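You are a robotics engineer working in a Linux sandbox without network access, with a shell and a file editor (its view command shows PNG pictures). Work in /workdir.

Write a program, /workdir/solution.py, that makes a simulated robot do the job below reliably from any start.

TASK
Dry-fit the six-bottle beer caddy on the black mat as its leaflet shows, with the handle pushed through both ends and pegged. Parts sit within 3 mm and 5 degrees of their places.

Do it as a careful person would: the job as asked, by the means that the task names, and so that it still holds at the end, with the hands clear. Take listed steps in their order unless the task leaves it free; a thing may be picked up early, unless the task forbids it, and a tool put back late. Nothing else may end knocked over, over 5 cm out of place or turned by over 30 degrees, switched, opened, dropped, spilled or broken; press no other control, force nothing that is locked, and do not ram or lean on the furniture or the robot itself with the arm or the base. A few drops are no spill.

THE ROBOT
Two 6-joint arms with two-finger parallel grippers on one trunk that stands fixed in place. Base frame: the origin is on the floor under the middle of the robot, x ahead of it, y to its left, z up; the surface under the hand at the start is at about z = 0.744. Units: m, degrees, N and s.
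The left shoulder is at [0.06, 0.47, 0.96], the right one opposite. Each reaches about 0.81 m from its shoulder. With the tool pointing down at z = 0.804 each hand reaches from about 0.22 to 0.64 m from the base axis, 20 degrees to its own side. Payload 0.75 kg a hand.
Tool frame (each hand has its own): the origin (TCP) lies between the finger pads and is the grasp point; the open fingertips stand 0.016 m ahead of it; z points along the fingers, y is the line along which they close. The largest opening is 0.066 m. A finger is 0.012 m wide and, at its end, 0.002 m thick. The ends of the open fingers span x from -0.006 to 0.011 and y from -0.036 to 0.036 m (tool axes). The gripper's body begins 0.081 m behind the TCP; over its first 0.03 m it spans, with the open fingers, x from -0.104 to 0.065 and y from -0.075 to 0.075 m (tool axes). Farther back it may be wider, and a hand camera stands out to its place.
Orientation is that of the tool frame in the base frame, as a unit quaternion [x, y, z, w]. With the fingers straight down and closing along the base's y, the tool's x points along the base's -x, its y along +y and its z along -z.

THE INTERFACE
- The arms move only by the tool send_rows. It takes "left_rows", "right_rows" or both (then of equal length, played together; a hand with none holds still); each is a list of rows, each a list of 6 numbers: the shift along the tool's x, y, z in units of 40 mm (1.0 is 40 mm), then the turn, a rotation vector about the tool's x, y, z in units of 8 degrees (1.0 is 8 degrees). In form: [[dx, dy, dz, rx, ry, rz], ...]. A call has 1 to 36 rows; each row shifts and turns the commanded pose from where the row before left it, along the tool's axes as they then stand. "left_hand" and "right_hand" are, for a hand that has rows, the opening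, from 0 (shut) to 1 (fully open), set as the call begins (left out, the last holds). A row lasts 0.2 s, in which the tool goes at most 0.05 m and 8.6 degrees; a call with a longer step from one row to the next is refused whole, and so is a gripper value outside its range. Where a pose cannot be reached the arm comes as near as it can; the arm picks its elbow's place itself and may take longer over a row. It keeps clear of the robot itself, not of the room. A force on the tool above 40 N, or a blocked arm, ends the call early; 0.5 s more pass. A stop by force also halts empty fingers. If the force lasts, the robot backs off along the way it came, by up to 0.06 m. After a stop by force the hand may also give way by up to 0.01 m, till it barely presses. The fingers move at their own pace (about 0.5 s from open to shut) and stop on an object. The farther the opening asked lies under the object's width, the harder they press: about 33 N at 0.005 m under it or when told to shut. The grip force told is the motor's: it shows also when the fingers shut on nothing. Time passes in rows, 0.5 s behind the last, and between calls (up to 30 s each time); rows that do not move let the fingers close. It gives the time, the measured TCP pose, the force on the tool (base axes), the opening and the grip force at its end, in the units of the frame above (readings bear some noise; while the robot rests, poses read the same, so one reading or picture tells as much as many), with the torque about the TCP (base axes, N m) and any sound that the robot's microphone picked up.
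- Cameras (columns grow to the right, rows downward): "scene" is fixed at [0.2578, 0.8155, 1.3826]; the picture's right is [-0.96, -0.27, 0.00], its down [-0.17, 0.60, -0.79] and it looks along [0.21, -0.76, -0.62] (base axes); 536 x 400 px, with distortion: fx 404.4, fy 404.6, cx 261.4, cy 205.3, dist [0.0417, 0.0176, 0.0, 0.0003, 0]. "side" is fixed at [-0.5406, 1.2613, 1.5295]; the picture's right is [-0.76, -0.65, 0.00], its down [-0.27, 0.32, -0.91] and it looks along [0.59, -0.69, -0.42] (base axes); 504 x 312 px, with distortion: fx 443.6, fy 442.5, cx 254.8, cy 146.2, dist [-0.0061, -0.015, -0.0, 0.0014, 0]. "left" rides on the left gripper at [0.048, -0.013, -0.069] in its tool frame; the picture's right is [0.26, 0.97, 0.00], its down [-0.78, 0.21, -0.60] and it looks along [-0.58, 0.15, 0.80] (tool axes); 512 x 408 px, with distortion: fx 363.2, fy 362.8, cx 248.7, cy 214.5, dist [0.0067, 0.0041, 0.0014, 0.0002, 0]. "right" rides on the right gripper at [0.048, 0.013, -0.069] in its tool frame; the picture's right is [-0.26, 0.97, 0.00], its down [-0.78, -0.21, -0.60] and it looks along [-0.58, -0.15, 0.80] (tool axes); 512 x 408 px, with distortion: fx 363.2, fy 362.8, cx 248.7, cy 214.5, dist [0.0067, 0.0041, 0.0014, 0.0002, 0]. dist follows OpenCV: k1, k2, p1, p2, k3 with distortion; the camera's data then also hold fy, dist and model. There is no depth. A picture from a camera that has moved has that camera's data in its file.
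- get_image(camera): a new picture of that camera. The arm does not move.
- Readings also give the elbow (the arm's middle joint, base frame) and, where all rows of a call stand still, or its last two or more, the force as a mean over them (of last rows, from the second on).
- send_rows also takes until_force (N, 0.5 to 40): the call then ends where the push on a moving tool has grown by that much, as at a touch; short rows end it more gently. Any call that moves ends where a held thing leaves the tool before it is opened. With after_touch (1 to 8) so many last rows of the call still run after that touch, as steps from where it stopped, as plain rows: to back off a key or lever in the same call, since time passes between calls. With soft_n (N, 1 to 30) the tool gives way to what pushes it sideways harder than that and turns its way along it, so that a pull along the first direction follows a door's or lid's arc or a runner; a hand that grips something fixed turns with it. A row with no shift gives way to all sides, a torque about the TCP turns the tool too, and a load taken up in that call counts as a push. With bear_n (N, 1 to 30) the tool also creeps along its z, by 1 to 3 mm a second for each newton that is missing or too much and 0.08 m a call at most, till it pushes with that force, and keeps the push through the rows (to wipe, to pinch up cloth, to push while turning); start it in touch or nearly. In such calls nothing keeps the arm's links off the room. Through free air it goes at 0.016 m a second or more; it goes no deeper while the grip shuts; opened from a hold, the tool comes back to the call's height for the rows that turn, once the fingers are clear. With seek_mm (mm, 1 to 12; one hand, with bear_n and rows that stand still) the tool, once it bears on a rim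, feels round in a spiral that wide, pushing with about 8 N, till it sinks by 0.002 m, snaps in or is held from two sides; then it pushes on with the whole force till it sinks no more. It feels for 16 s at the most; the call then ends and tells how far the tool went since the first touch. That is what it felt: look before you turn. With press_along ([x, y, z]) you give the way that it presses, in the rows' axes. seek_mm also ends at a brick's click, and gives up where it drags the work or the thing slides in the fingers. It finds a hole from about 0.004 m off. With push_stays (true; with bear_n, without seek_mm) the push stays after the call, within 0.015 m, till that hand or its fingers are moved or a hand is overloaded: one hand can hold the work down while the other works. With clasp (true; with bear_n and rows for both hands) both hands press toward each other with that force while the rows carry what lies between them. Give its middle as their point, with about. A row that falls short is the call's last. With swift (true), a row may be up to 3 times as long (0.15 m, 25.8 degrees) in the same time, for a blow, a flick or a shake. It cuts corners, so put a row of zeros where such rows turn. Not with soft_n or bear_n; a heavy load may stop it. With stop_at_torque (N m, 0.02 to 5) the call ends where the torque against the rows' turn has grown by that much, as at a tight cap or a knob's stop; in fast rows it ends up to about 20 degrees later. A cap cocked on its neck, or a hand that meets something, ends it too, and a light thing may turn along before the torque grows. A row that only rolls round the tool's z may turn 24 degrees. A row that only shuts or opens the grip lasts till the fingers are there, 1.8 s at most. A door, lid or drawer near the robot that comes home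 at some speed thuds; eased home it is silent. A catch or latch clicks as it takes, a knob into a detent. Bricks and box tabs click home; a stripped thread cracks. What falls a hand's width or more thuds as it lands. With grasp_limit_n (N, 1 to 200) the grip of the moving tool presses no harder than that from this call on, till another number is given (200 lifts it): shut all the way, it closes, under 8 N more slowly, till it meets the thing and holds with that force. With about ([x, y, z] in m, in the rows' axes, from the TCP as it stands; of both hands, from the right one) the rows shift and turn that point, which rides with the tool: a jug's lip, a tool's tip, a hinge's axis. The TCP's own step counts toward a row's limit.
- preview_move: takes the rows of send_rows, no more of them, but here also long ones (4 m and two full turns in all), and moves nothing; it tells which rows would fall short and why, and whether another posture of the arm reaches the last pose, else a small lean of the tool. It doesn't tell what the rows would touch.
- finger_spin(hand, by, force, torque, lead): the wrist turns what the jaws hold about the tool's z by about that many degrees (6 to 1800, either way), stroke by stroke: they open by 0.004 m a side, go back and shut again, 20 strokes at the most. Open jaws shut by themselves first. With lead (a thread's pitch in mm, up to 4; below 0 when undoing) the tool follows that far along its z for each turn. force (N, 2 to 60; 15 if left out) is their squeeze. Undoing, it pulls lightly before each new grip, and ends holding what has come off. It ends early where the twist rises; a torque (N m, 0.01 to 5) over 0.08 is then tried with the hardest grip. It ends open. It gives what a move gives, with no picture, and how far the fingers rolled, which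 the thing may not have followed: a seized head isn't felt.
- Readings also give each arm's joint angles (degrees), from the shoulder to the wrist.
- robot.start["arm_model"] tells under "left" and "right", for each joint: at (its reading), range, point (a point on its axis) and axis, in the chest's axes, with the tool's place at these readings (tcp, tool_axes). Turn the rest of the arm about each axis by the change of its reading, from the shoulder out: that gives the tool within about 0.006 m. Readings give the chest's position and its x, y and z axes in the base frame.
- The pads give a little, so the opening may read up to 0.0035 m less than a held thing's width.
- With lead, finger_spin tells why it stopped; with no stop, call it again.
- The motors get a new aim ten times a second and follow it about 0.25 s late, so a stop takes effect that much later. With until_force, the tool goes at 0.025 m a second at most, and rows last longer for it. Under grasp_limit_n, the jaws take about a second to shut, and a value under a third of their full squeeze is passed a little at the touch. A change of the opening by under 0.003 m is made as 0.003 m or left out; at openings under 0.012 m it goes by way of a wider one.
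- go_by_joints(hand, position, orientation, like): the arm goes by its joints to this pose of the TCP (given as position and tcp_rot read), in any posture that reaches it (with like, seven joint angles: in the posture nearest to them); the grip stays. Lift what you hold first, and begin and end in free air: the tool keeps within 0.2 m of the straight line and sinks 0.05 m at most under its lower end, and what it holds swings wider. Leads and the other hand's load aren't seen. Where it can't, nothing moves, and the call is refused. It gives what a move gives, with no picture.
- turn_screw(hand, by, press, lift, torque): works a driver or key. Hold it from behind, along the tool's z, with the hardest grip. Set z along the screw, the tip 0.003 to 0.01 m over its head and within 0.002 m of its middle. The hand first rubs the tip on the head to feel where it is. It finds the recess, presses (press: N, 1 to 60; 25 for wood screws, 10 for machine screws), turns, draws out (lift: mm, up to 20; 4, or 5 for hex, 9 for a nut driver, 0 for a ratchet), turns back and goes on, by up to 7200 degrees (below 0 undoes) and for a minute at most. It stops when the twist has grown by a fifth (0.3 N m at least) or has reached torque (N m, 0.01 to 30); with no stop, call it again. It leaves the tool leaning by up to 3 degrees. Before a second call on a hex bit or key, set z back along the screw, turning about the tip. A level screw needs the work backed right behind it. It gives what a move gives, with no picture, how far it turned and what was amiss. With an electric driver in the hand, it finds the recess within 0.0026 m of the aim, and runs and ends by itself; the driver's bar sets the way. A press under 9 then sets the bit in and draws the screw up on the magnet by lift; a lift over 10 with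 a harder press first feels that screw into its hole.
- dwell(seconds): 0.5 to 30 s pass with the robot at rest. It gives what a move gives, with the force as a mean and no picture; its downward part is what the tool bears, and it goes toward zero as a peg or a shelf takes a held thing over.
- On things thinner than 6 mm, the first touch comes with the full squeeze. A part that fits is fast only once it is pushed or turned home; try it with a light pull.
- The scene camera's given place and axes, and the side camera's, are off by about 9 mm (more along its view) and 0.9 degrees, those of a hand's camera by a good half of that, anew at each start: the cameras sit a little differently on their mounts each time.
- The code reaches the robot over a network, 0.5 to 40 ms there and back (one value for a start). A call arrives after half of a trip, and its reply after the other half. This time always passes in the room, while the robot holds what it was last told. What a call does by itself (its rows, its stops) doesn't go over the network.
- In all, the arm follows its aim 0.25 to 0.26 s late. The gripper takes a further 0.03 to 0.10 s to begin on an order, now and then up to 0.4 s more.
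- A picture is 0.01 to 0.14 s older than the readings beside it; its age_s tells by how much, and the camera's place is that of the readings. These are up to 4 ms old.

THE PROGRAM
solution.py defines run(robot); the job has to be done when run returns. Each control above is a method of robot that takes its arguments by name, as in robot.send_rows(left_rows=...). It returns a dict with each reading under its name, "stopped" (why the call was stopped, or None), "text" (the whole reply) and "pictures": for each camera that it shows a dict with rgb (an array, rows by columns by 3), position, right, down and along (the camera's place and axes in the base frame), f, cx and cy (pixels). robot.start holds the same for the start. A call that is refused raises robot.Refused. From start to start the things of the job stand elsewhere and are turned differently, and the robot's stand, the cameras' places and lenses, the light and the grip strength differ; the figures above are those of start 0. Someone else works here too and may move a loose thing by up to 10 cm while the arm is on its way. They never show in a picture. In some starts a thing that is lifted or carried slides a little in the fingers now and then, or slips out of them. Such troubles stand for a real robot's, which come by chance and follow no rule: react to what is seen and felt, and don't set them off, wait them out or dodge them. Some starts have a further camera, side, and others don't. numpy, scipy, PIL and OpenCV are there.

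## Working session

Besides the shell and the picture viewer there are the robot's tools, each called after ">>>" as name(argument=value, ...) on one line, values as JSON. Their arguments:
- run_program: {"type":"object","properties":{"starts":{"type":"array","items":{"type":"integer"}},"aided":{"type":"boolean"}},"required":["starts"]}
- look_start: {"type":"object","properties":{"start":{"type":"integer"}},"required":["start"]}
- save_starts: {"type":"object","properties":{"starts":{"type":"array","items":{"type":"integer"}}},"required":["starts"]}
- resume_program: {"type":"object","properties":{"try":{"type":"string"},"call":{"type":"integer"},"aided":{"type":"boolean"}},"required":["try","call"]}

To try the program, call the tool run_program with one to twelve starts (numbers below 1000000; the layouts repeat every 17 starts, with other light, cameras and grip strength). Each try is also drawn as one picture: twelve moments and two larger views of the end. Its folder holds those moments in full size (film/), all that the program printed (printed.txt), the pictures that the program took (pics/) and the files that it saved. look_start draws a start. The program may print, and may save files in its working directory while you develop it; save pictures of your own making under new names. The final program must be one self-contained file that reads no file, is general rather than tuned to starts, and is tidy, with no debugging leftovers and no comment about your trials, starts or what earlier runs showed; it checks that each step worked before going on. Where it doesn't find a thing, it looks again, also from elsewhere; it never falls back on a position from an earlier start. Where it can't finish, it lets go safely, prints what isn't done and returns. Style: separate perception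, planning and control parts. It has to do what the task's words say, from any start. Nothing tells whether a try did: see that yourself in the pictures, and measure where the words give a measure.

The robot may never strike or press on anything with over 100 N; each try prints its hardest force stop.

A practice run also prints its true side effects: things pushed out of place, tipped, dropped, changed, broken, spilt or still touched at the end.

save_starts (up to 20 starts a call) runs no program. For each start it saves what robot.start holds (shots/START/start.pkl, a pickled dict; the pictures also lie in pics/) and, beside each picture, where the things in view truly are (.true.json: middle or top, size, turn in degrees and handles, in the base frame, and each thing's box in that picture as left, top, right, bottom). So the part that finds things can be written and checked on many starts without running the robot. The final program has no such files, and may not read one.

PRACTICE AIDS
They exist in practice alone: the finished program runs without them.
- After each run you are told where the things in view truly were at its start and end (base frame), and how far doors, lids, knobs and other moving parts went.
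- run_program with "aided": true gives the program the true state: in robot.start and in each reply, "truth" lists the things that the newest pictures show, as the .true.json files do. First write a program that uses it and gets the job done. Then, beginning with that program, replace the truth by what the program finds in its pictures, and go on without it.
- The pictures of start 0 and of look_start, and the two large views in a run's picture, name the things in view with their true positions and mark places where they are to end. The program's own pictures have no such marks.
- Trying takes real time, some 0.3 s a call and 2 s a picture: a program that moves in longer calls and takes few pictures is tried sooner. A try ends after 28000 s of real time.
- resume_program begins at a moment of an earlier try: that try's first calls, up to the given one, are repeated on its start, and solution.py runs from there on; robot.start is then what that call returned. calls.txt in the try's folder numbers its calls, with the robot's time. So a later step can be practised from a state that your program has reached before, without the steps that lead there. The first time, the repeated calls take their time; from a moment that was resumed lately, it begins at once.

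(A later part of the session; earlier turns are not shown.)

```bash
cd /workdir && cat src/f_find.py
```

```text
# ---------------------------------------------------------------- perception: finding what is not where it was

class Marks:
    """Points spread evenly along the edges of a solid."""

    def __init__(self, edges, soft, count):
        lengths = norm(edges[:, 1] - edges[:, 0])
        ends = np.cumsum(lengths)
        at = (np.arange(count) + 0.5) * ends[-1] / count
        row = np.searchsorted(ends, at)
        along = unit(edges[row, 1] - edges[row, 0])
        self.point, self.step = edges[row, 1] - along * (ends[row] - at)[:, None], along * ends[-1] / count
        self.faces, self.soft = edges[row, 2:], soft[row]
        self.inner = self.point - 2.5 * MM * self.faces.sum(1)

    def shown(self, eyes):
        """For each place of an eye, the marks that are turned toward it."""
        first, second = (eyes @ face.T > np.sum(face * self.point, 1) for face in self.faces.transpose(1, 0, 2))
        return np.where(self.soft, first != second, first | second)


class Clue:
    """What one picture shows besides the things that are known."""

    CELL, FAR = 4, 5.0

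    def __init__(self, picture, eye, screens, bodies=(), table=None):
        """screens: boxes in whose outline nothing can be told; table: the pose of the table, if it is known."""
        self.picture, self.eye = picture, eye
        cells = np.dstack(np.meshgrid(*[np.arange(0, n, self.CELL) + self.CELL / 2 for n in picture.size]))
        ends = apply(eye, picture.rays(cells).reshape(-1, 3) * self.FAR)

        def depth(sets):
            shares = np.min([np.ones(len(ends)), *[boxes.entry(eye[:3, 3], ends) for boxes in sets]], 0)
            fine = np.kron(shares.reshape(cells.shape[:2]), np.ones((self.CELL, self.CELL)))
            return fine[:picture.size[1], :picture.size[0]].astype(np.float32) * self.FAR

        solids = [(body.shape, body.pose) for body in bodies] + ([] if table is None else [(TABLE_TOP, table)])
        screened = depth([screens])
        self.depth = np.minimum(screened, depth([shape.boxes.at(pose) for shape, pose in solids]))
        unknown = ((screened > self.depth) | (screened == self.FAR)).astype(np.uint8)
        if solids:
            known = Stretches(picture, eye, solids, range(len(solids)), screens, margin=-5)
            halves = known.normal[:, ::-1] * [0.5, -0.5] * known.length[:, None]
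            cv2.polylines(unknown, np.round(np.stack([known.pixel - halves, known.pixel + halves], 1)).astype(np.int32), False, 0, 3)
        self.edges, self.unknown = Edges(picture.edges.strength * unknown, picture.edges.angle), unknown > 0
        painted = depth([body.boxes.grown(2 * MM) for body in bodies if body.kind and body.kind.red])
        self.red = np.where((painted <= self.depth) & (painted < self.FAR), np.minimum(picture.redness, 0), picture.redness)

    def pixels(self, points):
        """The pixels of points in the camera's axes, their indices, and whether the points are in sight."""
        pixels = self.picture.project(points)
        u, v = np.moveaxis(np.clip(pixels + 0.5, 0, self.picture.size - 1).astype(np.int32), -1, 0)
        clear = (points[..., 2] > 0.03) & (points[..., 2] < self.depth[v, u] * 1.02 + 4 * MM)
        return pixels, (v, u), clear & self.picture.inside(pixels)

    def score(self, marks, poses, blur, red=None):
        return np.concatenate([self.weigh(marks, some, blur, red)[0] for some in np.array_split(poses, len(poses) // 500 + 1)])

    def weigh(self, marks, poses, blur, red):
        """For each pose of a solid: how much edge (pixels) speaks for it, less what speaks against it, and how much is in sight."""
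        to_camera = inv(self.eye) @ poses
        turns, places = to_camera[:, :3, :3].transpose(0, 2, 1), to_camera[:, None, :3, 3]
        shown = marks.shown(inv(to_camera)[:, :3, 3])
        points = (marks.point @ turns + places)[shown]
        pixels, index, clear = self.pixels(points)
        clear &= self.unknown[index]
        shown[shown], points, pixels = clear, points[clear], pixels[clear]
        steps = (marks.step @ turns)[shown]
        steps = (steps[:, :2] - points[:, :2] * steps[:, 2:] / points[:, 2:]) / points[:, 2:] * self.picture.focal
        values = self.edges.near(pixels, self.edges.layers(steps[:, ::-1] * [1, -1]), blur) - 0.2
        if red is not None:
            colour = self.red[self.pixels((marks.inner @ turns + places)[shown])[1]]
            values += 0.5 * colour if red else -0.5 * np.maximum(colour, 0)
        return [np.bincount(np.nonzero(shown)[0], weights * norm(steps), len(poses)) for weights in (values, 1)]

    def guesses(self, marks, turns, red, rng):
        """Poses, with these turns up to a heading, that lay some mark on some edge and rest about on what lies behind."""
        weights = self.edges.strength ** 2 * (self.depth < self.FAR)
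        if red:
            weights = weights * np.maximum(cv2.dilate(self.red, np.ones((5, 5))), 0.002)
        count = len(turns)
        v, u = np.divmod(np.searchsorted(np.cumsum(weights, dtype=float), rng.random(count) * weights.sum(dtype=float) * 0.9999), weights.shape[1])
        along = np.c_[-np.sin(self.edges.angle[v, u]), np.cos(self.edges.angle[v, u])]
        ray, beside = (self.picture.rays(np.c_[u, v] + step) @ self.eye[:3, :3].T for step in (0.0, along))
        plane, mark = np.cross(ray, beside), rng.integers(len(marks.point), size=count)
        point, step = (np.einsum("nij,nj->ni", turns, column[mark]) for column in (marks.point, marks.step))
        a, b = np.sum(plane[:, :2] * step[:, :2], 1), plane[:, 1] * step[:, 0] - plane[:, 0] * step[:, 1]
        either = np.arccos(np.clip(-plane[:, 2] * step[:, 2] / np.maximum(np.hypot(a, b), 1e-15), -1, 1))
        swing = rz(np.where(np.hypot(a, b) > 1e-12, np.arctan2(b, a) + either * rng.choice([-1, 1], count), rng.uniform(0, 7, count)))
        rise = point[:, 2] - (turns[:, 2] @ marks.point.T).min(1) + rng.normal(0, 12 * MM, count) * (rng.random(count) < 0.4)
        places = self.eye[:3, 3] + ray * (self.depth[v, u] - rise / np.maximum(-ray[:, 2], 0.2))[:, None]
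        return frame(swing @ turns, places - np.einsum("nij,nj->ni", swing, point))


class Finder:
    """Searches pictures for a part, in whatever pose it lies."""

    def __init__(self, world, sightings, refuted=()):
        """refuted: places at which the part has been looked for in vain."""
        self.world, self.rng = world, np.random.default_rng()
        bodies, bench = [body for body in world.present() if not isinstance(body.parent, Hand)], world.bench.pose
        self.ground = Boxes.join([TABLE.at(bench), *[body.boxes for body in bodies]])
        self.clues = [Clue(each.picture, bench @ each.eye, Boxes.join([each.screens, SURROUNDINGS]).at(bench), bodies, bench)
                      for each in sightings]
        self.close = [clue for clue, each in zip(self.clues, sightings) if each.name in HANDS]
        self.refuted = refuted

    def turns(self, part, count):
        """Turns in which the part may have come to rest: as it was, on one of its sides, or leaning."""
        size = part.shape.high - part.shape.low
        sides = np.array([ry(-90 * DEG), ry(90 * DEG), rx(90 * DEG), rx(-90 * DEG), np.eye(3), rx(np.pi), part.pose[:3, :3]])
        odds = np.r_[np.repeat(1 / size, 2), np.sum(1 / size)]
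        leans = self.rng.normal(0, 20 * DEG, (count, 3)) * (self.rng.random((count, 3)) < 0.25)
        return sides[self.rng.choice(7, count, p=odds / odds.sum())] @ Rotation.from_rotvec(leans).as_matrix()

    def score(self, part, marks, poses, blur):
        """What the pictures say for each pose; less if the part would float or stick in something."""
        score = sum(clue.score(marks, poses, blur, part.kind.red) for clue in self.clues)
        for place in self.refuted:
            score[norm(poses[:, :3, 3] - place) < 0.3 * part.shape.radius + 10 * MM] = 0
        rows, boxes = score > 0, part.shape.boxes
        core = [np.argmax(np.prod(boxes.halves, 1))]
        floating = np.maximum(boxes.at(poses[rows]).clearance(self.ground, 30 * MM), 0)
        sunk = Boxes(boxes.poses[core], boxes.halves[core]).at(poses[rows]).clearance(self.ground, 0)
        score[rows] /= 1 + (floating / (12 * MM)) ** 2 + (sunk / (8 * MM)) ** 2
        return score

    def witnesses(self, part, pose):
        """The places of the hand cameras that have seen a part plainly at a pose, and how many have seen that it is not there."""
        marks, enough = Marks(part.shape.edges, part.shape.soft, 300), 400 * part.shape.radius + 25
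        weighed = [(clue, *np.ravel(clue.weigh(marks, pose[None], 2.5, part.kind.red))) for clue in self.close]
        return ([clue.eye[:3, 3] for clue, score, amount in weighed if score > max(0.22 * amount * part.shape.plainness, enough)],
                sum(score < -max(0.1 * amount, enough / 2) for _, score, amount in weighed))

    def best(self, part):
        """The pose for which the pictures speak most, and by how much (pixels of edge)."""
        shape, rng = part.shape, self.rng
        marks, poses = Marks(shape.edges, shape.soft, 130), []
        for clue in self.clues:
            guesses = clue.guesses(marks, self.turns(part, 5000), part.kind.red, rng)
            poses.append(guesses[np.argsort(-clue.score(marks, guesses, 4, part.kind.red))[:150]])
        poses = np.concatenate([*poses, part.pose[None]])
        scores = self.score(part, marks, poses, 4)
        size = shape.high - shape.low
        stride = np.r_[4 * MM + 0.06 * size, 12 * MM / np.sqrt(np.sum(size ** 2) - size ** 2)]
        for kept, blur, share in ((100, 4, 1), (70, 4, 1), (50, 4, 0.7), (30, 2.5, 0.6), (20, 2.5, 0.5), (12, 2.5, 0.3),
                                  (8, 1.5, 0.3), (6, 1.5, 0.2), (4, 1.5, 0.15), (3, 1.5, 0.1)):
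            poses = poses[np.argsort(-scores)[:kept]]
            steps = rng.normal(size=(len(poses), 900 // kept, 6)) * stride * share
            steps *= (rng.random(steps.shape) < 0.45) * (np.arange(steps.shape[1]) > 0)[:, None]
            turns = Rotation.from_rotvec(steps[..., 3:].reshape(-1, 3)).as_matrix().reshape(*steps.shape[:2], 3, 3)
            heirs = poses[:, None] @ frame(turns, steps[..., :3] + shape.middle - turns @ shape.middle)
            scores = self.score(part, marks, heirs.reshape(-1, 4, 4), blur).reshape(len(poses), -1)
            poses, scores = heirs[np.arange(len(poses)), np.argmax(scores, 1)], scores.max(1)
        return poses[np.argmax(scores)], scores.max()


def bench_guesses(world):
    """For each camera, the pose of the bench that fits its picture best."""
    solids = [(shape, np.eye(4)) for shape in (*RACKS, MAT)] + [(kind.shape, pose) for kind, pose, _ in RACKED]
    edges = np.vstack([shape.edges @ pose[:3, :3].T + np.outer([1, 1, 0, 0], pose[:3, 3]) for shape, pose in solids])
    soft, rng = np.concatenate([shape.soft for shape, _ in solids]), np.random.default_rng(0)
    marks, arms = Marks(edges, soft, 500), Boxes.join([hand.boxes() for hand in world.hands.values()])
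    for name, picture in sorted(world.pictures.items(), key=lambda item: item[0] in HANDS):
        clue = Clue(picture, world.cameras[name].pose, arms)
        steps = rng.uniform([0.4, -0.3, -25 * DEG], [0.7, 0.3, 25 * DEG], (12000, 3))
        for blur, jitter in ((5, 12), (4, 6), (2.5, 3), (1.5, 1)):
            poses = frame(rz(steps[:, 2]), np.c_[steps[:, :2], np.full(len(steps), TABLE_HEIGHT)])
            order = np.argsort(-clue.score(marks, poses, blur))[:60]
            steps = np.repeat(steps[order], 20, 0) + rng.normal(size=(1200, 3)) * jitter * [MM, MM, 0.25 * DEG]
        yield poses[order[0]]


def first_sight(start):
    """The world as the first pictures show it, and the sightings of it."""
    tried = []
    for bench in bench_guesses(World(start)):
        world = World(start)
        world.furnish(bench)
        sightings = [Sighting(world, name, world.pictures[name]) for name in sorted(world.pictures, key=HANDS.__contains__)]
        for sighting in sightings:
            if sighting.name in HANDS:
                sighting.lay([world.hands[sighting.name]])
            sighting.absorb()
        for sighting in sightings:
            sighting.assess()
        support = min(sighting.total(world.present()).support[0] for sighting in sightings if sighting.name in HANDS)
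        tried.append((support, world, sightings))
        if support > 0.4:
            break
    return max(tried, key=lambda each: each[0])
```

```bash
cd /workdir && cat src/m_work.py
```

```text
# ---------------------------------------------------------------- control: taking, handing over and fitting a part

class Handling:
    """Brings one part into one place."""

    SLIDE = spread((0.7, 0.2, 0.7), (0.4, 1.2, 0.4))  # how a part may shift between the pads when it is pushed

    def __init__(self, crew, part, place=None, fittings=()):
        self.crew, self.world, self.part, self.place = crew, crew.world, part, place
        self.planner = Planner(crew.world, part, fittings)

    @property
    def pads(self):
        return self.part.parent.pose @ frame(place=PAD)

    def look(self, hand):
        return self.crew.look(hand.name, self.part)

    def way_off(self, hand, grip, width):
        """A straight way of the fingers off the part, as tool poses in its axes, and how wide they can open on it."""
        pose, others = self.part.pose, [Space.arm_of(self.world.other(hand), margin=0)]
        lines, _ = self.planner.exits(self.planner.space(hand, width, others), (pose @ grip)[None], grip[None], Planner.GRACE)
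        tools = np.array([pose @ grip, *lines[0]])
        widths = width + np.array([0, 6, 12, 20]) * MM
        room = np.array([(self.planner.space(hand, each, others).clearance(hand.linkage.joints(tools), 8 * MM).min(),
                          hand.linkage.hand(each + SPARE).at(tools).clearance(self.part.boxes, 3 * MM).min()) for each in widths])
        return inv(pose) @ lines[0], widths[np.all(room >= room[0] - 0.5 * MM, 1)][-1] + SPARE

    def approach(self, hold):
        """Brings the open hand before the part and looks. Gives the way in, or None if the part is not where that led."""
        part, hand = self.part, hold.hand
        line, opening = self.way_off(hand, hold.grip, hold.width)
        aim = part.pose @ hold.grip
        q = hand.linkage.joints(part.pose @ line[-1])
        wide = self.crew.space(hand, FULL_OPEN, []).clearance(q) > 15 * MM
        self.crew.go(hand, q, FULL_OPEN if wide else opening, np.array([aim, part.pose @ line[1]]))
        part.trust = np.minimum(part.trust, 0.5)
        self.look(hand)
        if part.trust[0] < 0.5 or part.sureness < 0:
            raise Trouble(f"the {part.kind.name} is not where it was")
        space = self.planner.space(hand, hold.width)
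        free = space.reach(part.pose @ np.array([hold.grip, *line]), MM)[1] > -2 * Planner.GRACE
        return (line, opening) if free and norm(gap(aim, part.pose @ hold.grip) / spread(20, 15)) < 1 else None

    def take(self, hold):
        """Shuts a hand on the part, wherever that rests or is held. Tells whether the plan still held."""
        part, hand, drive = self.part, hold.hand, self.crew.drives[hold.hand]
        way = self.approach(hold)
        if way is None:
            return False
        line, opening = way
        tools = part.pose @ line
        try:
            drive.glide(tools[-2::-1], 12 * MM, opening)
            at = part.pose @ hold.grip @ frame(place=PAD)
            if Question(self.world, part, (hand, at, spread(1.0, 1.5))).doubt() > 1:
                self.look(hand)
            drive.glide([part.pose @ hold.grip], 5 * MM)
            drive.settle(part.pose @ hold.grip, at, spread((1.5, 1, 1), 1.5), 2)
            drive.grip(0)
            if not max(hold.width - 4.5 * MM, EMPTY) < hand.opening < hold.width + 2.5 * MM:
                raise Trouble(f"the fingers missed the {part.kind.name}")
        except Trouble:
            part.trust[:] = 0
            drive.grip(opening)
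            drive.glide(tools[1:], 12 * MM)
            raise
        part.attach(hand)
        part.disturb(spread((0.5, 4, 0.5), (3, 0.7, 3)), self.pads)
        misses = gap(np.eye(4), inv(self.pads) @ hand.pose @ inv(hold.grip) @ inv(part.pose) @ self.pads)
        part.constrain(hand, self.pads, misses, spread((np.inf, 0.4, np.inf), (1, np.inf, 1)))
        return True

    def pick(self, hold):
        if self.take(hold):
            self.crew.drives[hold.hand].glide(hold.way[-2::-1] @ inv(hold.way[-1]) @ hold.hand.pose, 10 * MM)
            self.part.disturb(self.SLIDE, self.pads)

    def carry(self, pose, further=()):
        hand = self.part.parent
        self.crew.go(hand, hand.linkage.joints(pose @ inv(self.part.value)), further=[each @ inv(self.part.value) for each in further])

    def leave(self, hand, width):
        """Opens the fingers and draws them off the part."""
        drive, (line, opening) = self.crew.drives[hand], self.way_off(hand, inv(self.part.pose) @ hand.pose, width)
        drive.grip(opening)
        if hand.opening < opening - 2 * MM:  # the fingers are wedged in a gap
            drive.grip(hand.opening - 3.2 * MM)
        drive.glide(self.part.pose @ line[:3], 12 * MM)

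    def hand_over(self, giver, taker):
        self.carry(taker.pose, [taker.pose])
        if self.take(taker):
            self.leave(giver.hand, giver.width)
            self.part.disturb(self.SLIDE, self.pads)

    def put_down(self):
        hand, pose = self.part.parent, self.planner.resting_place()
        self.carry(moved(pose, 0.06 * EZ))
        self.move([moved(pose, -2 * MM * EZ)], 5 * MM, free=False)
        self.part.attach(self.world.bench)
        self.part.trust[:] = 0
        self.leave(hand, hand.opening)

    def move(self, poses, pace, free=True):
        self.crew.drives[self.part.parent].glide(np.array(poses) @ inv(self.part.value), pace, free=free)

    def question(self, fitting, stage):
        support, point = fitting.mates[stage.mate]
        at, ignored = fitting.seat(stage.mate) @ frame(place=point), np.full(3, np.inf)
        return Question(self.world, self.part, (support, at, np.r_[stage.tolerance[:3], ignored]),
                        (self.world.floor, at, np.r_[ignored, stage.tolerance[3:]]))

    def watch(self, fitting, stage, used):
        """Brings the idle hand's camera to where it will see the start of a stage best."""
        hand = self.part.parent
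        start = fitting.seat(stage.mate) @ stage.path[0] @ inv(self.part.value)
        room = self.crew.sweep(hand, np.array([hand.pose, fitting.seat(stage.mate) @ stage.path[-1] @ inv(self.part.value)]))
        with supposing(self.world, hand, hand.linkage.joints(start)):
            q = self.crew.post(self.world.other(hand), self.question(fitting, stage), room, used)
        self.crew.stand(self.world.other(hand), q)

    def sight(self, fitting, stage):
        """Looks, if need be from several sides, until the part and the caddy are both plainly seen."""
        part, watcher, used = self.part, self.world.other(self.part.parent), []
        part.trust[:] = 0
        for _ in range(4):
            self.watch(fitting, stage, used)
            sighting = self.look(watcher)
            if min(sighting.evidence[part].support[0], sighting.total(self.world.family(self.world.floor)).support[0]) > 0.3:
                for eye in (watcher, part.parent):
                    if part.sureness < 1:
                        self.look(eye)
                if part.sureness >= 1:
                    return
            used.append(sighting.camera.pose[:3, 3])
            part.disturb(self.SLIDE * 3, self.pads)
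        raise Trouble(f"the {part.kind.name} or the caddy is not seen where it should be")

    def line_up(self, fitting, stage):
        """Brings the part to the start of a stage, as exactly as that needs."""
        hand, watcher = self.part.parent, self.world.other(self.part.parent)
        self.sight(fitting, stage)
        if not np.isfinite(self.planner.present_cost([fitting], np.eye(4)[None], 3 * Planner.GRACE)[0]):
            raise Trouble(f"the {self.part.kind.name} has shifted too far in the fingers")
        self.move([fitting.seat(stage.mate) @ stage.path[0]], 8 * MM)
        for eye in (watcher, hand):
            if self.question(fitting, stage).doubt() > 1:
                self.look(eye)
        if self.part.sureness < 1:
            self.look(watcher)
        at = self.question(fitting, stage).terms[0][1]
        self.crew.drives[hand].settle(fitting.seat(stage.mate) @ stage.path[0] @ inv(self.part.value), at, stage.tolerance * 1.2)

    def remainder(self, fitting, stage):
        """Looks how far the part has stayed short of the end of a stage, and how far it has gone astray."""
        self.part.disturb(self.SLIDE, self.pads)
        self.jostle()
        sighting = self.look(self.world.other(self.part.parent))
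        if sighting.total(self.world.family(self.world.floor)).support[0] < 0.15:
            raise Trouble("the caddy has been pushed out of place")
        points = np.array([point for _, point in fitting.mates])
        misses = points - local(fitting.seat(stage.mate), apply(self.part.pose @ inv(stage.path[-1]), points))
        return np.max(misses @ stage.way), norm(np.cross(misses, stage.way)).max()

    def stroke(self, fitting, stage):
        """Moves the part along a stage's path, and presses on where the joint guides it. Tells whether it got there."""
        guided, drive = stage.tolerance is None, self.crew.drives[self.part.parent]
        self.move(fitting.seat(stage.mate) @ np.array(stage.path[1:]), 6 * MM if guided else 2 * MM, free=False)
        short, astray = self.remainder(fitting, stage)
        for _ in range(3 * guided):
            if abs(short) > stage.slack and astray < 4 * MM:
                push = fitting.seat(stage.mate)[:3, :3] @ stage.way * np.clip(short, -5 * MM, 5 * MM)
                drive.send([moved(drive.aim, push * share) for share in (0.5, 1, 1)])
                short, astray = self.remainder(fitting, stage)
        return short < max(stage.slack, 2 * MM) and astray < 6 * MM

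    def jostle(self):
        """Allows for what a touch may have done to the caddy."""
        self.world.floor.disturb(spread((0.3, 0.3, 0), (0, 0, 0.15)))
        for part in self.world.fitted():
            if part is not self.world.floor:
                part.disturb(spread((1.5 if part.kind is HANDLE else 0.1, 0.1, 0.1), (0.7 if part.kind is PANEL else 0.3, 0.05, 0.05)))

    def tip_up(self, hand, seat, width):
        """Leads a leaning part upright between the loosened fingers, until it stays so."""
        part, drive, beyond = self.part, self.crew.drives[hand], 0.0
        point = local(part.pose, apply(hand.pose, PAD)) * [1, 0, 1]
        for _ in range(6):
            lean = local(seat, apply(part.pose, point))[1]
            if abs(lean) < 3 * MM:
                return
            beyond -= np.sign(lean) * 2 * MM
            drive.grip(width + 7 * MM)
            drive.glide([moved(hand.pose, apply(seat, point + beyond * EY) - apply(hand.pose, PAD))], 3 * MM)
            drive.grip(width + 22 * MM)
            part.reset(seat, spread(0.5, (7, 0.3, 0.4)))
            self.look(self.world.other(hand))

    def drag(self, hand, target):
        """Takes the floor by one end and brings that end to where it is in the target pose."""
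        floor, drive = self.part, self.crew.drives[hand]
        holds = self.planner.holds(hand, self.planner.options(hand, floor.pose[None]))
        if not holds:
            return
        hold = min(holds.values(), key=lambda each: each.cost)
        end = apply(hold.grip, PAD)
        if norm((apply(floor.pose, end) - apply(target, end))[:2]) < 1.5 * MM:
            return
        if not self.take(hold):
            return
        along = np.sign(end[0]) * (apply(target, end) - apply(floor.pose, end * [-1.05, 1, 1]))
        turn = about(apply(floor.pose, end), rz(np.arctan2(along[1], along[0]) - heading(floor.pose)))
        height, tool = floor.pose[2, 3], moved(turn @ hand.pose, (apply(target, end) - apply(floor.pose, end)) * [1, 1, 0])
        drive.glide([moved(hand.pose, 5 * MM * EZ), moved(tool, 5 * MM * EZ)], 2 * MM, free=False)
        for _ in range(3):
            miss = (tool[:3, 3] - hand.pose[:3, 3]) * [1, 1, 0]
            if norm(miss) > 0.8 * MM:
                drive.send([moved(drive.aim, miss * share) for share in (0.5, 1, 1)])
        drive.glide([tool], 2 * MM, free=False)
        floor.attach(self.world.bench)
        floor.reset(frame(rz(heading(floor.pose)), (*floor.pose[:2, 3], height)), spread((2, 2, 0.3), (0.1, 0.1, 1)))
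        self.leave(hand, hold.width)
        self.crew.stand(hand, self.crew.post(hand, Question(self.world, floor, (self.world.mat, floor.pose, spread(1, 0.3)))))
        self.look(hand)

    def insert(self, fitting):
        for number in range(len(fitting.stages(0))):
            for wiggle in (2, 2.5, 3, 3.5):
                if fitting.stages(wiggle)[number].tolerance is not None:
                    self.line_up(fitting, fitting.stages(wiggle)[number])
                stage = fitting.stages(wiggle)[number]
                if self.stroke(fitting, stage):
                    break
                self.move([fitting.seat(stage.mate) @ stage.path[0]], 6 * MM, free=False)
                self.jostle()
            else:
                raise Trouble(f"the {self.part.kind.name} does not go in")

    def back_out(self, fitting):
        self.move(fitting.way_to(self.part.pose)[0][-2::-1], 6 * MM, free=False)
        self.jostle()

    def fit(self, hold):
        part, fitting, hand = self.part, hold.fitting, hold.hand
        part.relabel(inv(hold.twin))
        outline = fitting.outline()
        self.carry(outline[0], outline[1::2])
        try:
            self.insert(fitting)
        except Trouble:
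            if not part.lost:
                self.back_out(fitting)
            raise
        part.attach(self.world.floor)
        part.place, part.trust[:] = self.place, 0
        if part.kind is LONG:
            self.tip_up(hand, fitting.seat(), hold.width)
        self.leave(hand, hold.width)
        if part.kind is not HANDLE:
            part.reset(fitting.seat(), spread(0.5, (1.5, 0.3, 0.4)))
        self.jostle()
        self.look(self.world.other(hand))

    def run(self):
        for _ in range(10):
            holds = self.planner.plan()
            if self.part.parent is not holds[0].hand:
                self.pick(holds[0])
            elif len(holds) > 1:
                self.hand_over(*holds)
            else:
                return self.fit(holds[0])
        raise NoWay(f"no good grip was found on the {self.part.kind.name}")
```

```bash
cd /workdir && cat src/h_fit.py src/n_job.py
```

```text
# ---------------------------------------------------------------- planning: how each part goes in

def offset(point, place, turn=(0, 0, 0)):
    """A turn (degrees) about a point of a part, and then a shift (both mm)."""
    return moved(about(np.array(point) * MM, rot(np.array(turn) * DEG)), np.array(place) * MM)


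class Stage:
    """One stroke of a fitting: the part's poses, as offsets from its seat, on the way into one support."""

    def __init__(self, mate, tolerance, path, slack, way=-EZ):
        """tolerance: of the first pose, or None where the joint guides; slack: how short (mm) the stroke may end."""
        self.mate, self.tolerance, self.path, self.slack, self.way = mate, tolerance, path, slack * MM, way


class Fitting:
    """One manner of putting a part into its place."""

    def __init__(self, world, place, mates, entry, stages, cost=0.0, end=0):
        """mates: (support, point of the joint in the seated part's axes); stages: a function of the wiggle (mm);
        end: the end of the part that the hand should keep away from."""
        self.world, self.place, self.entry, self.stages, self.cost, self.end = world, place, entry, stages, cost, end
        self.mates = [(support, np.array(point) * MM) for support, point in mates]

    def sockets(self):
        """Where the joints are as the supports stand, in the axes of the place."""
        return np.array([local(self.world.floor.pose @ self.place, apply(support.pose @ inv(support.place) @ self.place, point))
                         for support, point in self.mates])

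    def span(self):
        return norm(np.diff(self.sockets(), axis=0)[0])

    def seat(self, mate=0):
        """The part's pose when it sits in its supports as these stand."""
        points, sockets = np.array([point for _, point in self.mates]), self.sockets()
        turn = rot(np.cross(unit(points[-1] - points[0]), unit(sockets[-1] - sockets[0])))
        return self.world.floor.pose @ self.place @ frame(turn, sockets[mate] - turn @ points[mate])

    def outline(self):
        """The part's poses from the entry on, without the wiggles."""
        poses = [self.entry]
        for pose in (pose for stage in self.stages(0) for pose in (stage.path[0], stage.path[-1])):
            count = int(norm(gap(poses[-1], pose) / spread(35, 15)) + 0.9)
            poses += [blend(poses[-1], pose, (k + 1) / count) for k in range(count)]
        return self.seat() @ np.array([*poses[:-1], pose])

    def way_to(self, pose):
        """The outline from the entry to a pose that lies about on it, and how far off that is (1 is just tolerable)."""
        outline = self.outline()
        distances = [norm(gap(each, pose) / spread(30, 25)) for each in outline]
        return np.array([*outline[:max(np.argmin(distances), 1)], pose]), min(distances)


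def panel_fittings(world, place):
    tip = (0, 0, -16)

    def stages(wiggle):
        lean = (2.5, 0, 0)
        strokes = [(0, 0, 21), (0, 0, 14.5), (0, wiggle, 13.5), (0, -wiggle, 12.5), (0, 0, 9)]
        path = [offset(tip, stroke, lean) for stroke in strokes]
        return [Stage(0, spread((1, 0.35, 2), (1, 1, 0.3)), path, 4),
                Stage(0, None, [path[-1], offset(tip, (0, 0, 6)), offset(tip, (0, 0, -2))], 4)]

    return [Fitting(world, place, [(world.floor, tip)], offset(tip, (0, 0, 45)), stages)]


def long_divider_fittings(world, place):
    """It passes between the end panels askew, and may lean toward the robot until it stands in the groove."""
    foot = (0, 0, 0)

    def fitting(lean, skew_):
        def pose(across, up, turn=0):
            dip = 105 * abs(np.sin(turn * DEG)) * np.sin(lean * DEG)
            return offset(foot, (0, across, up + dip), (lean, 0, 0)) @ frame(rz(turn * DEG))

        def stages(wiggle):
            path = [pose(0, 12, skew_ / 5), pose(0, 11), pose(0, 4.5), pose(wiggle, 3.5), pose(-wiggle, 2.5), pose(0, 0)]
            return [Stage(0, spread((0.6, 0.5, 2), (2, 0.4, 0.4)), path, 5)]

        return Fitting(world, place, [(world.floor, foot)], pose(0, 25, skew_), stages, lean / 10)

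    return [fitting(lean, skew_) for lean in (0, 8, 14, 19, 24) for skew_ in (42, -42)]


def short_divider_fittings(world, place):
    """First its notch takes the long divider's edge, and lower down it has to find the long divider's notch."""
    top = (0, 0, 70)

    def stages(wiggle):
        first = [(0, 0, 75), (0, 0, 69), (wiggle / 2, 0, 68), (-wiggle / 2, 0, 67), (0, 0, 66), (0, 0, 62)]
        second = [(0, 0, 39), (0, 0, 33.5), (0, wiggle, 32.5), (0, -wiggle, 31.5), (0, 0, 30.5), (0, 0, 27)]
        first, second = ([offset(top, stroke) for stroke in strokes] for strokes in (first, second))
        return [Stage(0, spread((0.8, 0.8, 2), 0.7), first, 4), Stage(1, spread((1, 0.6, 2), 0.8), second, 4),
                Stage(1, None, [second[-1], offset(top, (0, 0, -1))], 3.5)]

    return [Fitting(world, place, [(world.fitted(LONG)[0], top), (world.floor, top)], offset(top, (0, 0, 100)), stages)]


def panel_mates(world, place, end, height):
    """The joints with both end panels, the one at the given end first."""
    panels = sorted(world.fitted(PANEL), key=lambda panel: -end * panel.place[0, 3])
    return [(panel, (side * MORTISE, 0, height - place[2, 3] / MM)) for panel, side in zip(panels, (end, -end))]


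def spanning(end, height, along, first, second, across=0):
    """The offset of a part between the panels whose ends are so much (mm) above the height."""
    return offset((0, 0, 0), (along, across, height + (first + second) / 2), (0, end * (first - second) / (2 * MORTISE) / -DEG, 0))


def slat_fittings(world, place):
    """One shoulder goes in first and leans its panel outward as far as the other needs room. The slat is then drawn back,
    and its tenons are laid against the posts, which lead them into the slots. Where the hand cannot follow, it slides down."""
    lift, outward = 118 - place[2, 3] / MM, np.sign(place[1, 3])

    def fitting(end, drop):
        def stages(wiggle):
            spare = made.span() / MM - 2 * MORTISE
            ahead, back = 0.5 + wiggle - spare, -1.5 - spare
            strokes = [(min(-5, ahead), -0.3, 5, 14), (min(-5, ahead), -0.3, -10, 6), (ahead, 0, -10, 5), (ahead, 0, -10, -6),
                       (back, wiggle, -11, -8), (back, wiggle, -21, -17), (back, wiggle * 0.8, -26, -21)]
            path = [spanning(end, lift, end * along, first, second, outward * across) for along, across, first, second in strokes]
            seated = shift(x=-end * spare / 2 * MM, z=(drop - 1) * MM)
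            lowering = [Stage(0, None, [path[-1], seated], 4)] if drop < lift - 26 else []
            return [Stage(0, spread((0.7, 0.7, 2), (1, 0.5, 0.25)), path, 4), *lowering]

        made = Fitting(world, place, panel_mates(world, place, end, 100), spanning(end, lift, 0, 25, 30), stages, drop / 15, end)
        return made

    return [fitting(end, drop) for end in (1, -1) for drop in (*range(0, int(lift) - 30, 22), lift - 26)]


def rail_fittings(world, place):
    def fitting(end):
        def stages(wiggle):
            first = [(0, 4, 17), (0, -1.5, 12), (wiggle, -2.5, 11), (-wiggle, -3.5, 10), (0, -7, 6)]
            second = [(0, -7, 5), (0, -8, -1.5), (wiggle, -9, -2.5), (-wiggle, -9, -3.5), (0, -11, -9), (0, -16, -16)]
            return [Stage(mate, spread((0.35, 0.8, 2), (1, 0.5, 0.25)),
                          [spanning(end, 15, end * along, a, b) for along, a, b in strokes], 4)
                    for mate, strokes in enumerate((first, second))]

        return Fitting(world, place, panel_mates(world, place, end, 105), spanning(end, 15, 0, 25, 35), stages, end=end)

    return [fitting(end) for end in (1, -1)]


def handle_fittings(world, place):
    def fitting(end):
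        def pose(reached, across=0, up=0):
            return offset((0, 0, 0), (end * (reached - 147.3), across, up + 0.75))

        def stages(wiggle):
            def through(mate, face):
                strokes = [(-5, 0, 0), (1.5, 0, 0), (2, wiggle, wiggle), (2.5, -wiggle, wiggle), (3, -wiggle, -wiggle),
                           (3.5, wiggle, -wiggle), (4, 0, 0), (9, 0, 0)]
                return Stage(mate, spread((2, 0.35, 0.35), 0.6), [pose(face + a, b, c) for a, b, c in strokes], 4, end * EX)

            def onward(mate, stops, slack):
                return [Stage(mate, None, [pose(a), pose(b)], slack, end * EX) for a, b in zip(stops, stops[1:])]

            return [through(0, -118), *onward(0, (-109, -95, -50, 20, 90), 5), through(1, 106),
                    *onward(1, (115, 128), 4), *onward(1, (128, 147.3), 0.9)]

        return Fitting(world, place, panel_mates(world, place, -end, 216.1), pose(-150), stages, end=end)

    return [fitting(end) for end in (1, -1)]


def peg_fittings(world, place):
    """Once its pin is in the bore, the peg draws the handle to where its head clears the panel."""
    tip, panel = (0, 0, -26), min(world.fitted(PANEL), key=lambda each: norm(each.place[:3, 3] - place[:3, 3]))

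    def fitting(drop):
        def stages(wiggle):
            strokes = [(0, 0, 30), (0, 0, 24.5), (wiggle, 0, 24), (0, wiggle, 23.5), (-wiggle, 0, 23), (0, -wiggle, 22.5),
                       (0, 0, 22), (0, 0, 17)]
            path = [offset(tip, stroke) for stroke in strokes]
            return [Stage(0, spread((0.3, 0.3, 2), (1.5, 1.5, 30)), path, 4), Stage(1, None, [path[-1], path[-1], shift(z=drop * MM)], 4)]

        return Fitting(world, place, [(world.fitted(HANDLE)[0], tip), (panel, tip)], offset(tip, (0, 0, 55)), stages, drop / 15)

    return [fitting(drop) for drop in (1, 8, 15)]


# The leaflet's steps after the floor: a kind, its fittings, and which of its places are filled, the far ones first.
STEPS = [(PANEL, panel_fittings, (0, 1)), (LONG, long_divider_fittings, (0,)), (SHORT, short_divider_fittings, (0, 1)),
         (PALE, slat_fittings, (0, 1)), (RED, slat_fittings, (0, 1)), (PALE, slat_fittings, (2, 3)),
         (RAIL, rail_fittings, (0, 1)), (HANDLE, handle_fittings, (0,)), (PEG, peg_fittings, (0, 1))]


# ---------------------------------------------------------------- control: the whole job

def misfit(world, part, place, point=(0, 0, 0)):
    """The step from a place to a part, taken at a point of the part, and the twin of the part that is nearest."""
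    errors = inv(world.floor.pose @ place) @ part.pose @ part.kind.twins
    nearest = np.argmin(norm(rotvec(errors)))
    return np.r_[apply(errors[nearest], point) - point, rotvec(errors[nearest])], part.kind.twins[nearest]


def first_look(robot):
    """Finds the bench; if the first pictures do not show it, from higher up."""
    start = robot.start
    for _ in range(4):
        support, world, sightings = first_sight(start)
        if support > 0.42:
            return world, sightings
        rows = [[0, 0, -0.4, 0, 0, 0.5]] * 2 + [[0] * 6]
        start = robot.send_rows(left_rows=rows, right_rows=rows)
        start["pictures"] = {name: robot.get_image(camera=name)["pictures"][name] for name in robot.start["pictures"]}
    raise Trouble("the kit was not found")


class Job:
    """Follows the leaflet, and mends what goes wrong on the way."""

    TRIES = 10
    ASKEW = 3.7 * DEG  # the turn of the floor on the mat that brings the far slots within reach

    def __init__(self, robot):
        self.world, self.sightings = first_look(robot)
        self.crew = Crew(robot, self.world)

    def persist(self, step, *arguments):
        upset = False
        for _ in range(self.TRIES):
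            try:
                if upset:
                    self.recover()
                return step(*arguments)
            except (Trouble, self.crew.robot.Refused, ValueError) as trouble:
                print("Trouble:", trouble)
                upset = not isinstance(trouble, NoWay)
        raise Trouble("too many tries have failed")

    def recover(self):
        """Opens the fingers that hold nothing, and looks at the caddy and at what is held."""
        for hand, drive in self.crew.drives.items():
            if drive.shut and not self.world.held(hand):
                drive.grip(hand.opening + SPARE)
        self.world.floor.disturb(spread((1, 1, 0), (0, 0, 0.5)))
        for hand in self.world.hands.values():
            part = self.world.held(hand)
            if part:
                part.disturb(Handling.SLIDE * 3, hand.pose @ frame(place=PAD))
                self.crew.look(hand.name, part)

    def take_stock(self, parts):
        sightings, self.sightings = self.sightings, []
        Search(self.crew, sightings).run(parts)

    def survey(self):
        for sighting in self.sightings:
            if sighting.name in HANDS:
                sighting.review()
        self.take_stock(self.world.parts())

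    def set_floor(self):
        world = self.world
        side = 1 if world.bench.pose[1, 3] > 0.04 else -1
        for _ in range(4):
            self.take_stock([world.floor])
            if world.floor.lost:
                raise Trouble("the floor was not found")
            target = world.mat.pose @ shift(x=-MM) @ frame(rz(side * self.ASKEW)) @ ON_MAT
            if world.floor.pose[:3, 0] @ target[:3, 0] < 0:
                world.floor.relabel(FLOOR.twins[1])
            ends = np.outer([1, -1], [0.125, 0, 0])
            misses = norm((apply(world.floor.pose, ends) - apply(target, ends))[:, :2])
            if misses.max() < 1.8 * MM:
                return
            for hand, miss in zip(("right", "left"), misses):
                if miss > 1.5 * MM:
                    Handling(self.crew, world.floor).drag(world.hands[hand], target)

    def adopt(self, part, place):
        """Counts a part as fitted if it sits in a place, and otherwise as loose. The joints hold it along and across."""
        step, twin = misfit(self.world, part, place)
        sits = not part.lost and np.all(np.abs(step) < spread((5, 3.5, 2.8), (10, 10 if part.kind is PEG else 2.5, 10)))
        if part.place is not None and not sits:
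            part.trust[:] = 0
        part.attach(self.world.floor if sits else self.world.bench)
        part.place = place if sits else None
        if sits:
            part.relabel(twin)
        return sits

    def choose(self, kind, failed):
        """The part to take next: first one that is in the way, and rather not one that has others on it or has failed."""
        def cost(part):
            others = Boxes.join([TABLE, *[each.boxes for each in self.world.loose() if each is not part and not each.lost]])
            buried = part.shape.boxes.at(moved(part.pose, 25 * MM * EZ)).clearance(others, 0) < 0
            in_the_way = part.boxes.clearance(CADDY.at(self.world.floor.pose), 0) < 0
            return not in_the_way, failed.count(part) + 1.5 * buried

        parts = [part for part in self.world.loose(kind) if not part.lost]
        if not parts:
            raise Trouble(f"no {kind.name} was found")
        return min(parts, key=cost)

    def fill(self, kind, fittings, place, failed):
        world = self.world
        part = next((part for part in world.parts(kind) if isinstance(part.parent, Hand) or part.place is place), None)
        if part is None:
            self.take_stock([part for part in world.loose() if not (part.lost and part.sought and part.kind is not kind)])
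            if any(self.adopt(part, place) for part in world.loose(kind)):
                return
            part = self.choose(kind, failed)
        if part.place is None:
            handling = Handling(self.crew, part, place, fittings(world, place))
            try:
                handling.run()
            except NoWay:
                failed.append(part)
                if failed.count(part) % 3 == 0 and isinstance(part.parent, Hand):
                    handling.put_down()
                raise
        Search(self.crew).check(part)
        if not self.adopt(part, place):
            raise Trouble(f"the {kind.name} does not sit in its place")

    def inspect(self):
        """Looks at the caddy from both ends."""
        for hand in self.world.idle():
            panel = min(self.world.fitted(PANEL), key=lambda each: norm(each.pose[:3, 3] - hand.linkage.shoulder))
            self.crew.inspect(panel)

    def let_go(self):
        for hand in self.world.hands.values():
            if self.world.held(hand):
                Handling(self.crew, self.world.held(hand)).put_down()
        for hand in self.world.hands.values():
            self.crew.rest(hand)

    def steps(self):
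        return [(self.survey,), (self.set_floor,),
                *[(self.fill, kind, fittings, kind.places[k], []) for kind, fittings, numbers in STEPS for k in numbers],
                (self.inspect,)]

    def report(self):
        faults = [f"one {part.kind.name} is not fitted" for part in self.world.parts() if part.place is None]
        for part in self.world.fitted():
            distance, angle = norm(misfit(self.world, part, part.place, part.shape.middle)[0].reshape(2, 3))
            if distance > 3 * MM or angle > 5 * DEG + np.pi / len(part.kind.twins) * (part.kind is PEG):
                faults.append(f"one {part.kind.name} sits {distance / MM:.1f} mm and {angle / DEG:.1f} degrees off")
        print("Not done: " + "; ".join(faults) if faults else "The caddy is assembled.")

    def run(self):
        try:
            for step in self.steps():
                self.persist(*step)
        except Trouble as trouble:
            print("Giving up:", trouble)
        with suppress(Trouble):
            self.persist(self.let_go)
        self.report()


def run(robot):
    try:
        job = Job(robot)
    except Trouble as trouble:
        print("Nothing is done:", trouble)
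    else:
        job.run()
```

```bash
cd /workdir && cat src/k_drive.py src/l_crew.py
```

```text
# ---------------------------------------------------------------- control: moving the soft arms

class Lead:
    """How far each joint's command has to run ahead of the joint, learnt as the arm moves.

    Its terms: friction against the joint's way, sag under the arm's weight and under the load, a bias, and a local rest."""

    LOCAL = np.array([0.05, 0.15, 0.15, 0.12, 0.12, 0.1]) * DEG

    def __init__(self, linkage):
        self.linkage = linkage
        self.value = np.array([[0.15, 0, 0, 0], [0.81, -0.1, -0.25, -0.27], [0.4, -0.05, -0.3, -0.09],
                               [0.13, -0.69, -1.5, 0], [0.12, -0.25, -1, -0.1], [0.1, 0, -1.5, 0]]) * DEG
        doubt = np.array([[0.07, 0, 0, 0.08], [0.2, 0.04, 0.15, 0.2], [0.15, 0.06, 0.2, 0.2],
                          [0.07, 0.3, 1, 0.15], [0.07, 0.25, 0.7, 0.15], [0.07, 0, 1, 0.15]]) * DEG
        self.value = np.c_[self.value, np.zeros(6)]
        self.cov = np.array([np.diag(np.square(row)) for row in np.c_[doubt, self.LOCAL]])
        self.way, self.q = np.zeros(6), np.zeros(6)
        self.load = (0.0, np.zeros(3))  # its weight, and its centre in the tool's axes

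    def kept(self, q):
        return np.exp(-norm(q - self.q) / 0.7)

    def terms(self, q, way):
        centre = apply(self.linkage.tool(q), self.load[1])
        load = -self.load[0] * np.r_[EZ, np.cross(centre, EZ)] @ self.linkage.screws(q)
        return np.c_[way, self.linkage.loads(q), load, np.ones(6), np.full(6, self.kept(q))]

    def at(self, q, way):
        return np.sum(self.terms(q, way) * self.value, 1)

    def learn(self, q, way, lead, joints):
        kept, self.q = self.kept(q), q
        self.value[:, -1] *= kept
        self.cov[:, -1] *= kept
        self.cov[:, :, -1] *= kept
        self.cov[:, -1, -1] += (1 - kept ** 2) * self.LOCAL ** 2
        for j, terms in zip(np.flatnonzero(joints), self.terms(q, way)[joints]):
            gain = self.cov[j] @ terms / (terms @ self.cov[j] @ terms + (0.06 * DEG) ** 2)
            self.value[j] += gain * np.clip(lead[j] - terms @ self.value[j], -0.7 * DEG, 0.7 * DEG)
            self.cov[j] -= np.outer(gain, terms @ self.cov[j])


class Drive:
    """Moves one arm so that its tool truly gets to where it is sent."""

    def __init__(self, robot, world, hand):
        self.robot, self.world, self.hand, self.linkage = robot, world, hand, hand.linkage
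        self.lead = Lead(hand.linkage)
        self.aim = self.linkage.tool(hand.parent.read)
        self.shut = False
        self.drift = np.inf  # how many calls ago the commanded pose was set outright

    def sync(self):
        """Sets the commanded pose outright, since rows only tell changes to it."""
        read = self.hand.parent.read
        if np.isinf(self.drift):
            self.lead.way = np.zeros(6)
            self.aim = self.linkage.tool(read + self.lead.at(read, self.lead.way))
        with suppress(self.robot.Refused):
            reply = self.robot.go_by_joints(hand=self.hand.name, position=self.aim[:3, 3].tolist(),
                                            orientation=Rotation.from_matrix(self.aim[:3, :3]).as_quat().tolist(),
                                            like=np.insert(read / DEG, 2, 0).tolist())
            self.world.follow(reply)
            self.drift = np.inf if reply["stopped"] else 0

    def send(self, aims, opening=None, **options):
        """Plays rows through commanded poses."""
        rows = []
        for aim in aims:
            step = gap(self.aim, aim)
            count = int(max(norm(step[:3]) / 0.049, norm(step[3:]) / (8.5 * DEG))) + 1
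            for k in range(count):
                pose = blend(self.aim, aim, 1 / (count - k))
                rows.append((gap(self.aim, pose) / spread(40, 8)).tolist())
                self.aim = pose
        if opening is not None:
            self.shut = opening == 0
            options[self.hand.name + "_hand"] = float(np.clip(opening / FULL_OPEN, 0, 1))
        for first in range(0, len(rows), 36):
            reply = self.robot.send_rows(**{self.hand.name + "_rows": rows[first:first + 36]}, **options)
            self.world.follow(reply)
            self.drift += 1
            if reply["stopped"]:
                self.drift = np.inf
                self.sync()
            for hand in self.world.hands.values():
                part = self.world.held(hand)
                if part and hand.opening < EMPTY:
                    self.world.lose(part)
                    raise Trouble(f"the {part.kind.name} slipped out of the {hand.name} hand")
            if reply["stopped"]:
                raise Trouble(f"the {self.hand.name} arm was stopped: {reply['stopped']}")

    def play(self, path, opening=None, free=True):
        """Leads the joints through true angles, one set for each row."""
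        part = self.world.held(self.hand)
        self.lead.load = (part.kind.weight, apply(part.value, part.kind.centre)) if part and part.kind is not FLOOR else (0.0, np.zeros(3))
        begin = last = self.hand.parent.read
        command, way, aims = self.linkage.joints(self.aim), self.lead.way, []
        travelled = np.zeros(6)
        for q in path:
            read = self.hand.reading_for(q)
            moving = np.abs(read - last) > np.where(np.sign(read - last) == way, 0.02, 0.06) * DEG
            turned = moving & (np.sign(read - last) != way)
            travelled = np.where(turned, 0, travelled) + np.abs(read - last) * moving
            way, last = np.where(moving, np.sign(read - last), way), np.where(moving, read, last)
            command = np.where(moving, read + self.lead.at(read, way), command)
            aims.append(self.linkage.tool(command))
        self.lead.way = way
        self.send(aims, opening)
        read = self.hand.parent.read
        if free and np.isfinite(self.drift):
            self.lead.learn(read, way, command - read, (travelled > 0.04 * DEG) & (np.abs(read - begin) > 0.04 * DEG))

    def travel(self, space, corners, opening=None):
        """Goes through free air along a route."""
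        if np.isinf(self.drift) or (self.drift > (30 if space.load else 5) and space.clearance(self.hand.q) >= 0.6 * space.SAFE):
            self.sync()
        self.play(space.paced(corners), opening)

    def glide(self, poses, pace=8 * MM, opening=None, free=True):
        """Goes in straight lines through tool poses, by so much in each row."""
        line, last = [], self.hand.pose
        for pose in poses:
            step = gap(last, pose)
            count = int(max(norm(step[:3]), norm(step[3:]) * 0.2) / pace) + 1
            line += [blend(last, pose, (k + 1) / count) for k in range(count)]
            last = pose
        self.play(self.linkage.joints(np.array(line + line[-1:])), opening, free)

    def settle(self, pose, at, tolerance, tries=4):
        """Trims the tool to a pose, within a tolerance at the pose 'at'. Shoulder and elbow turn back only if they must."""
        for left in range(tries, -1, -1):
            miss = gap(np.eye(4), inv(at) @ pose @ inv(self.hand.pose) @ at) / tolerance
            if np.abs(miss).max() < 1 or not left:
                break
            rows = adjoint(inv(at)) @ self.linkage.screws(self.hand.q) / tolerance[:, None]
            choices = []
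            for stiff in ((), (1,), (2,), (1, 2)):
                ease = np.where(np.isin(np.arange(6), stiff), 1e-4, 0.7) * DEG
                step = np.linalg.solve(rows.T @ rows + np.diag(ease ** -2), rows.T @ miss)
                back = (step * self.lead.way < -0.01 * DEG)[1:3]
                choices.append((np.abs(rows @ step - miss).max() + 0.6 * back.sum(), step))
            self.play([self.hand.q + min(choices, key=lambda choice: choice[0])[1]] * 2)
        if norm((miss * tolerance)[:3]) > 5 * MM:
            self.drift = np.inf
            raise Trouble(f"the {self.hand.name} hand does not get to where it is sent")

    def grip(self, opening, **options):
        self.send([self.aim], opening, **options)


# ---------------------------------------------------------------- control: both arms and the cameras

class Crew:
    """Takes pictures and moves the arms, keeping each out of the other's way."""

    RESTS = np.array([20, -22, 108, 0, 80, 20]) * DEG

    def __init__(self, robot, world):
        self.robot, self.world = robot, world
        self.drives = {hand: Drive(robot, world, hand) for hand in world.hands.values()}

    def look(self, name, recent=None):
        sighting = Sighting(self.world, name, Picture(self.robot.get_image(camera=name)["pictures"][name]))
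        sighting.absorb()
        if name in HANDS:
            sighting.review(recent)
        return sighting

    def space(self, hand, opening=None, others=None):
        part = self.world.held(hand)
        return Space(self.world, hand, opening, part and (part, part.value), others=others)

    def sweep(self, hand, tools, opening=None):
        """The room that an arm and its load take in some tool poses."""
        part = self.world.held(hand)
        return ([Space.arm_of(hand, q, opening) for q in hand.linkage.joints(tools)]
                + ([part.shape.boxes.at(tool @ part.value).grown(8 * MM) for tool in tools] if part else []))

    def rest(self, hand):
        if norm(hand.q - self.RESTS) > 0.1:
            space = self.space(hand)
            self.drives[hand].travel(space, space.route(hand.q, self.RESTS))

    def go(self, hand, q, opening=None, further=()):
        """Brings an arm to joint angles. The other, if it is idle, first makes room for that and for further tool poses."""
        other = self.world.other(hand)
        room = self.sweep(hand, np.array([hand.linkage.tool(q), *further]), opening)
        if not self.world.held(other) and Space.arm_of(other).clearance(Boxes.join(room), 0.02) < 0.01:
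            self.rest(other)
        space = self.space(hand, opening and max(opening, hand.opening))
        try:
            corners = space.route(hand.q, q, patience=150)
        except NoWay:
            if not self.world.held(other):
                self.rest(other)
            space = self.space(hand, opening and max(opening, hand.opening))
            corners = space.route(hand.q, q)
        self.drives[hand].travel(space, corners, opening)

    def post(self, watcher, question, others=(), used=()):
        """The posture from which an idle arm answers a question best, clear of further boxes."""
        opening, watcher.opening = watcher.opening, FULL_OPEN
        try:
            space = self.space(watcher, others=[Space.arm_of(self.world.other(watcher)), *others])
            return Lookout(self.world, watcher, used).best(space, question)[0]
        finally:
            watcher.opening = opening

    def stand(self, watcher, q):
        if norm(watcher.q - q) > DEG or watcher.opening < FULL_OPEN - 5 * MM:
            self.go(watcher, q, FULL_OPEN)

    def inspect(self, part, used=()):
        """Looks closely, with an idle hand, at where a part is thought to be."""
        at = part.pose @ frame(place=part.shape.middle)
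        for watcher in sorted(self.world.idle(), key=lambda hand: norm(hand.linkage.shoulder - at[:3, 3])):
            with suppress(NoWay):
                with doubting(self.world, part):
                    q = self.post(watcher, Question(self.world, part, (part.parent, at, spread(1, np.inf))), used=used)
                self.stand(watcher, q)
                return self.look(watcher.name, part)
        raise NoWay(f"the {part.kind.name} cannot be looked at")


class Search:
    """Makes sure that the loose parts are where they are thought to be, and finds those that are not."""

    def __init__(self, crew, sightings=()):
        self.crew, self.world, self.sightings = crew, crew.world, list(sightings)

    def check(self, part):
        used = []
        while not part.lost and abs(part.sureness) < 1 and len(used) < 3:
            part.trust = np.maximum(part.trust, 0)
            self.sightings.append(self.crew.inspect(part, used))
            used.append(self.world.cameras[self.sightings[-1].name].pose[:3, 3])
        if part.trust[0] < 1 or part.sureness < 0:
            self.world.lose(part)
        else:
            part.trust = np.maximum(part.trust, 1)

    def sweep(self, unseen):
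        views = [(*Lookout(self.world, hand).widest(self.crew.space(hand, FULL_OPEN), unseen), hand) for hand in self.world.idle()]
        _, q, hand = max(views, key=lambda view: view[0])
        self.crew.stand(hand, q)
        return self.crew.look(hand.name)

    def seek(self, part):
        """Follows the best guess until two cameras from different sides bear it out."""
        if all(sighting.name in HANDS for sighting in self.sightings):
            self.sightings += [self.crew.look(name) for name in self.world.cameras if name not in HANDS]
        unseen, refuted, used, best = Unseen(self.world, part.pose[:3, 3]), [], [], (0, 0, None)
        for sighting in self.sightings:
            unseen.strike(sighting)
        for _ in range(14):
            finder = Finder(self.world, self.sightings, refuted)
            pose, score = finder.best(part)
            witnesses, deniers = finder.witnesses(part, pose)
            if deniers > 1:
                witnesses = []
            best = max(best, (len(witnesses), score, pose), key=lambda guess: guess[:2])
            sights = unit(np.reshape(witnesses, (-1, 3)) - pose[:3, 3])
            if np.min(sights @ sights.T, initial=1) < np.cos(15 * DEG):
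                best = (2, score, pose)
                break
            if norm(pose[:3, 3] - part.pose[:3, 3]) > 0.03:
                used = []
            if score > 20 and len(used) < 3 and deniers < 2:
                part.reset(pose, spread(3, 3))
                self.sightings.append(self.crew.inspect(part, used + witnesses))
                used.append(self.world.cameras[self.sightings[-1].name].pose[:3, 3])
            else:
                refuted += [pose[:3, 3]] if score > 20 else []
                self.sightings.append(self.sweep(unseen))
            unseen.strike(self.sightings[-1])
        if best[0]:
            part.reset(best[2], spread(1.5, 3 if part.kind is PEG else 1))
            part.lost, part.trust[:] = False, (1, 0)
            self.check(part)
        part.sought = part.lost

    def run(self, parts):
        self.world.searching = True
        try:
            for part in parts:
                self.check(part)
            for part in sorted(parts, key=lambda each: -each.shape.radius):
                if part.lost:
                    self.seek(part)
        finally:
            self.world.searching = False
```

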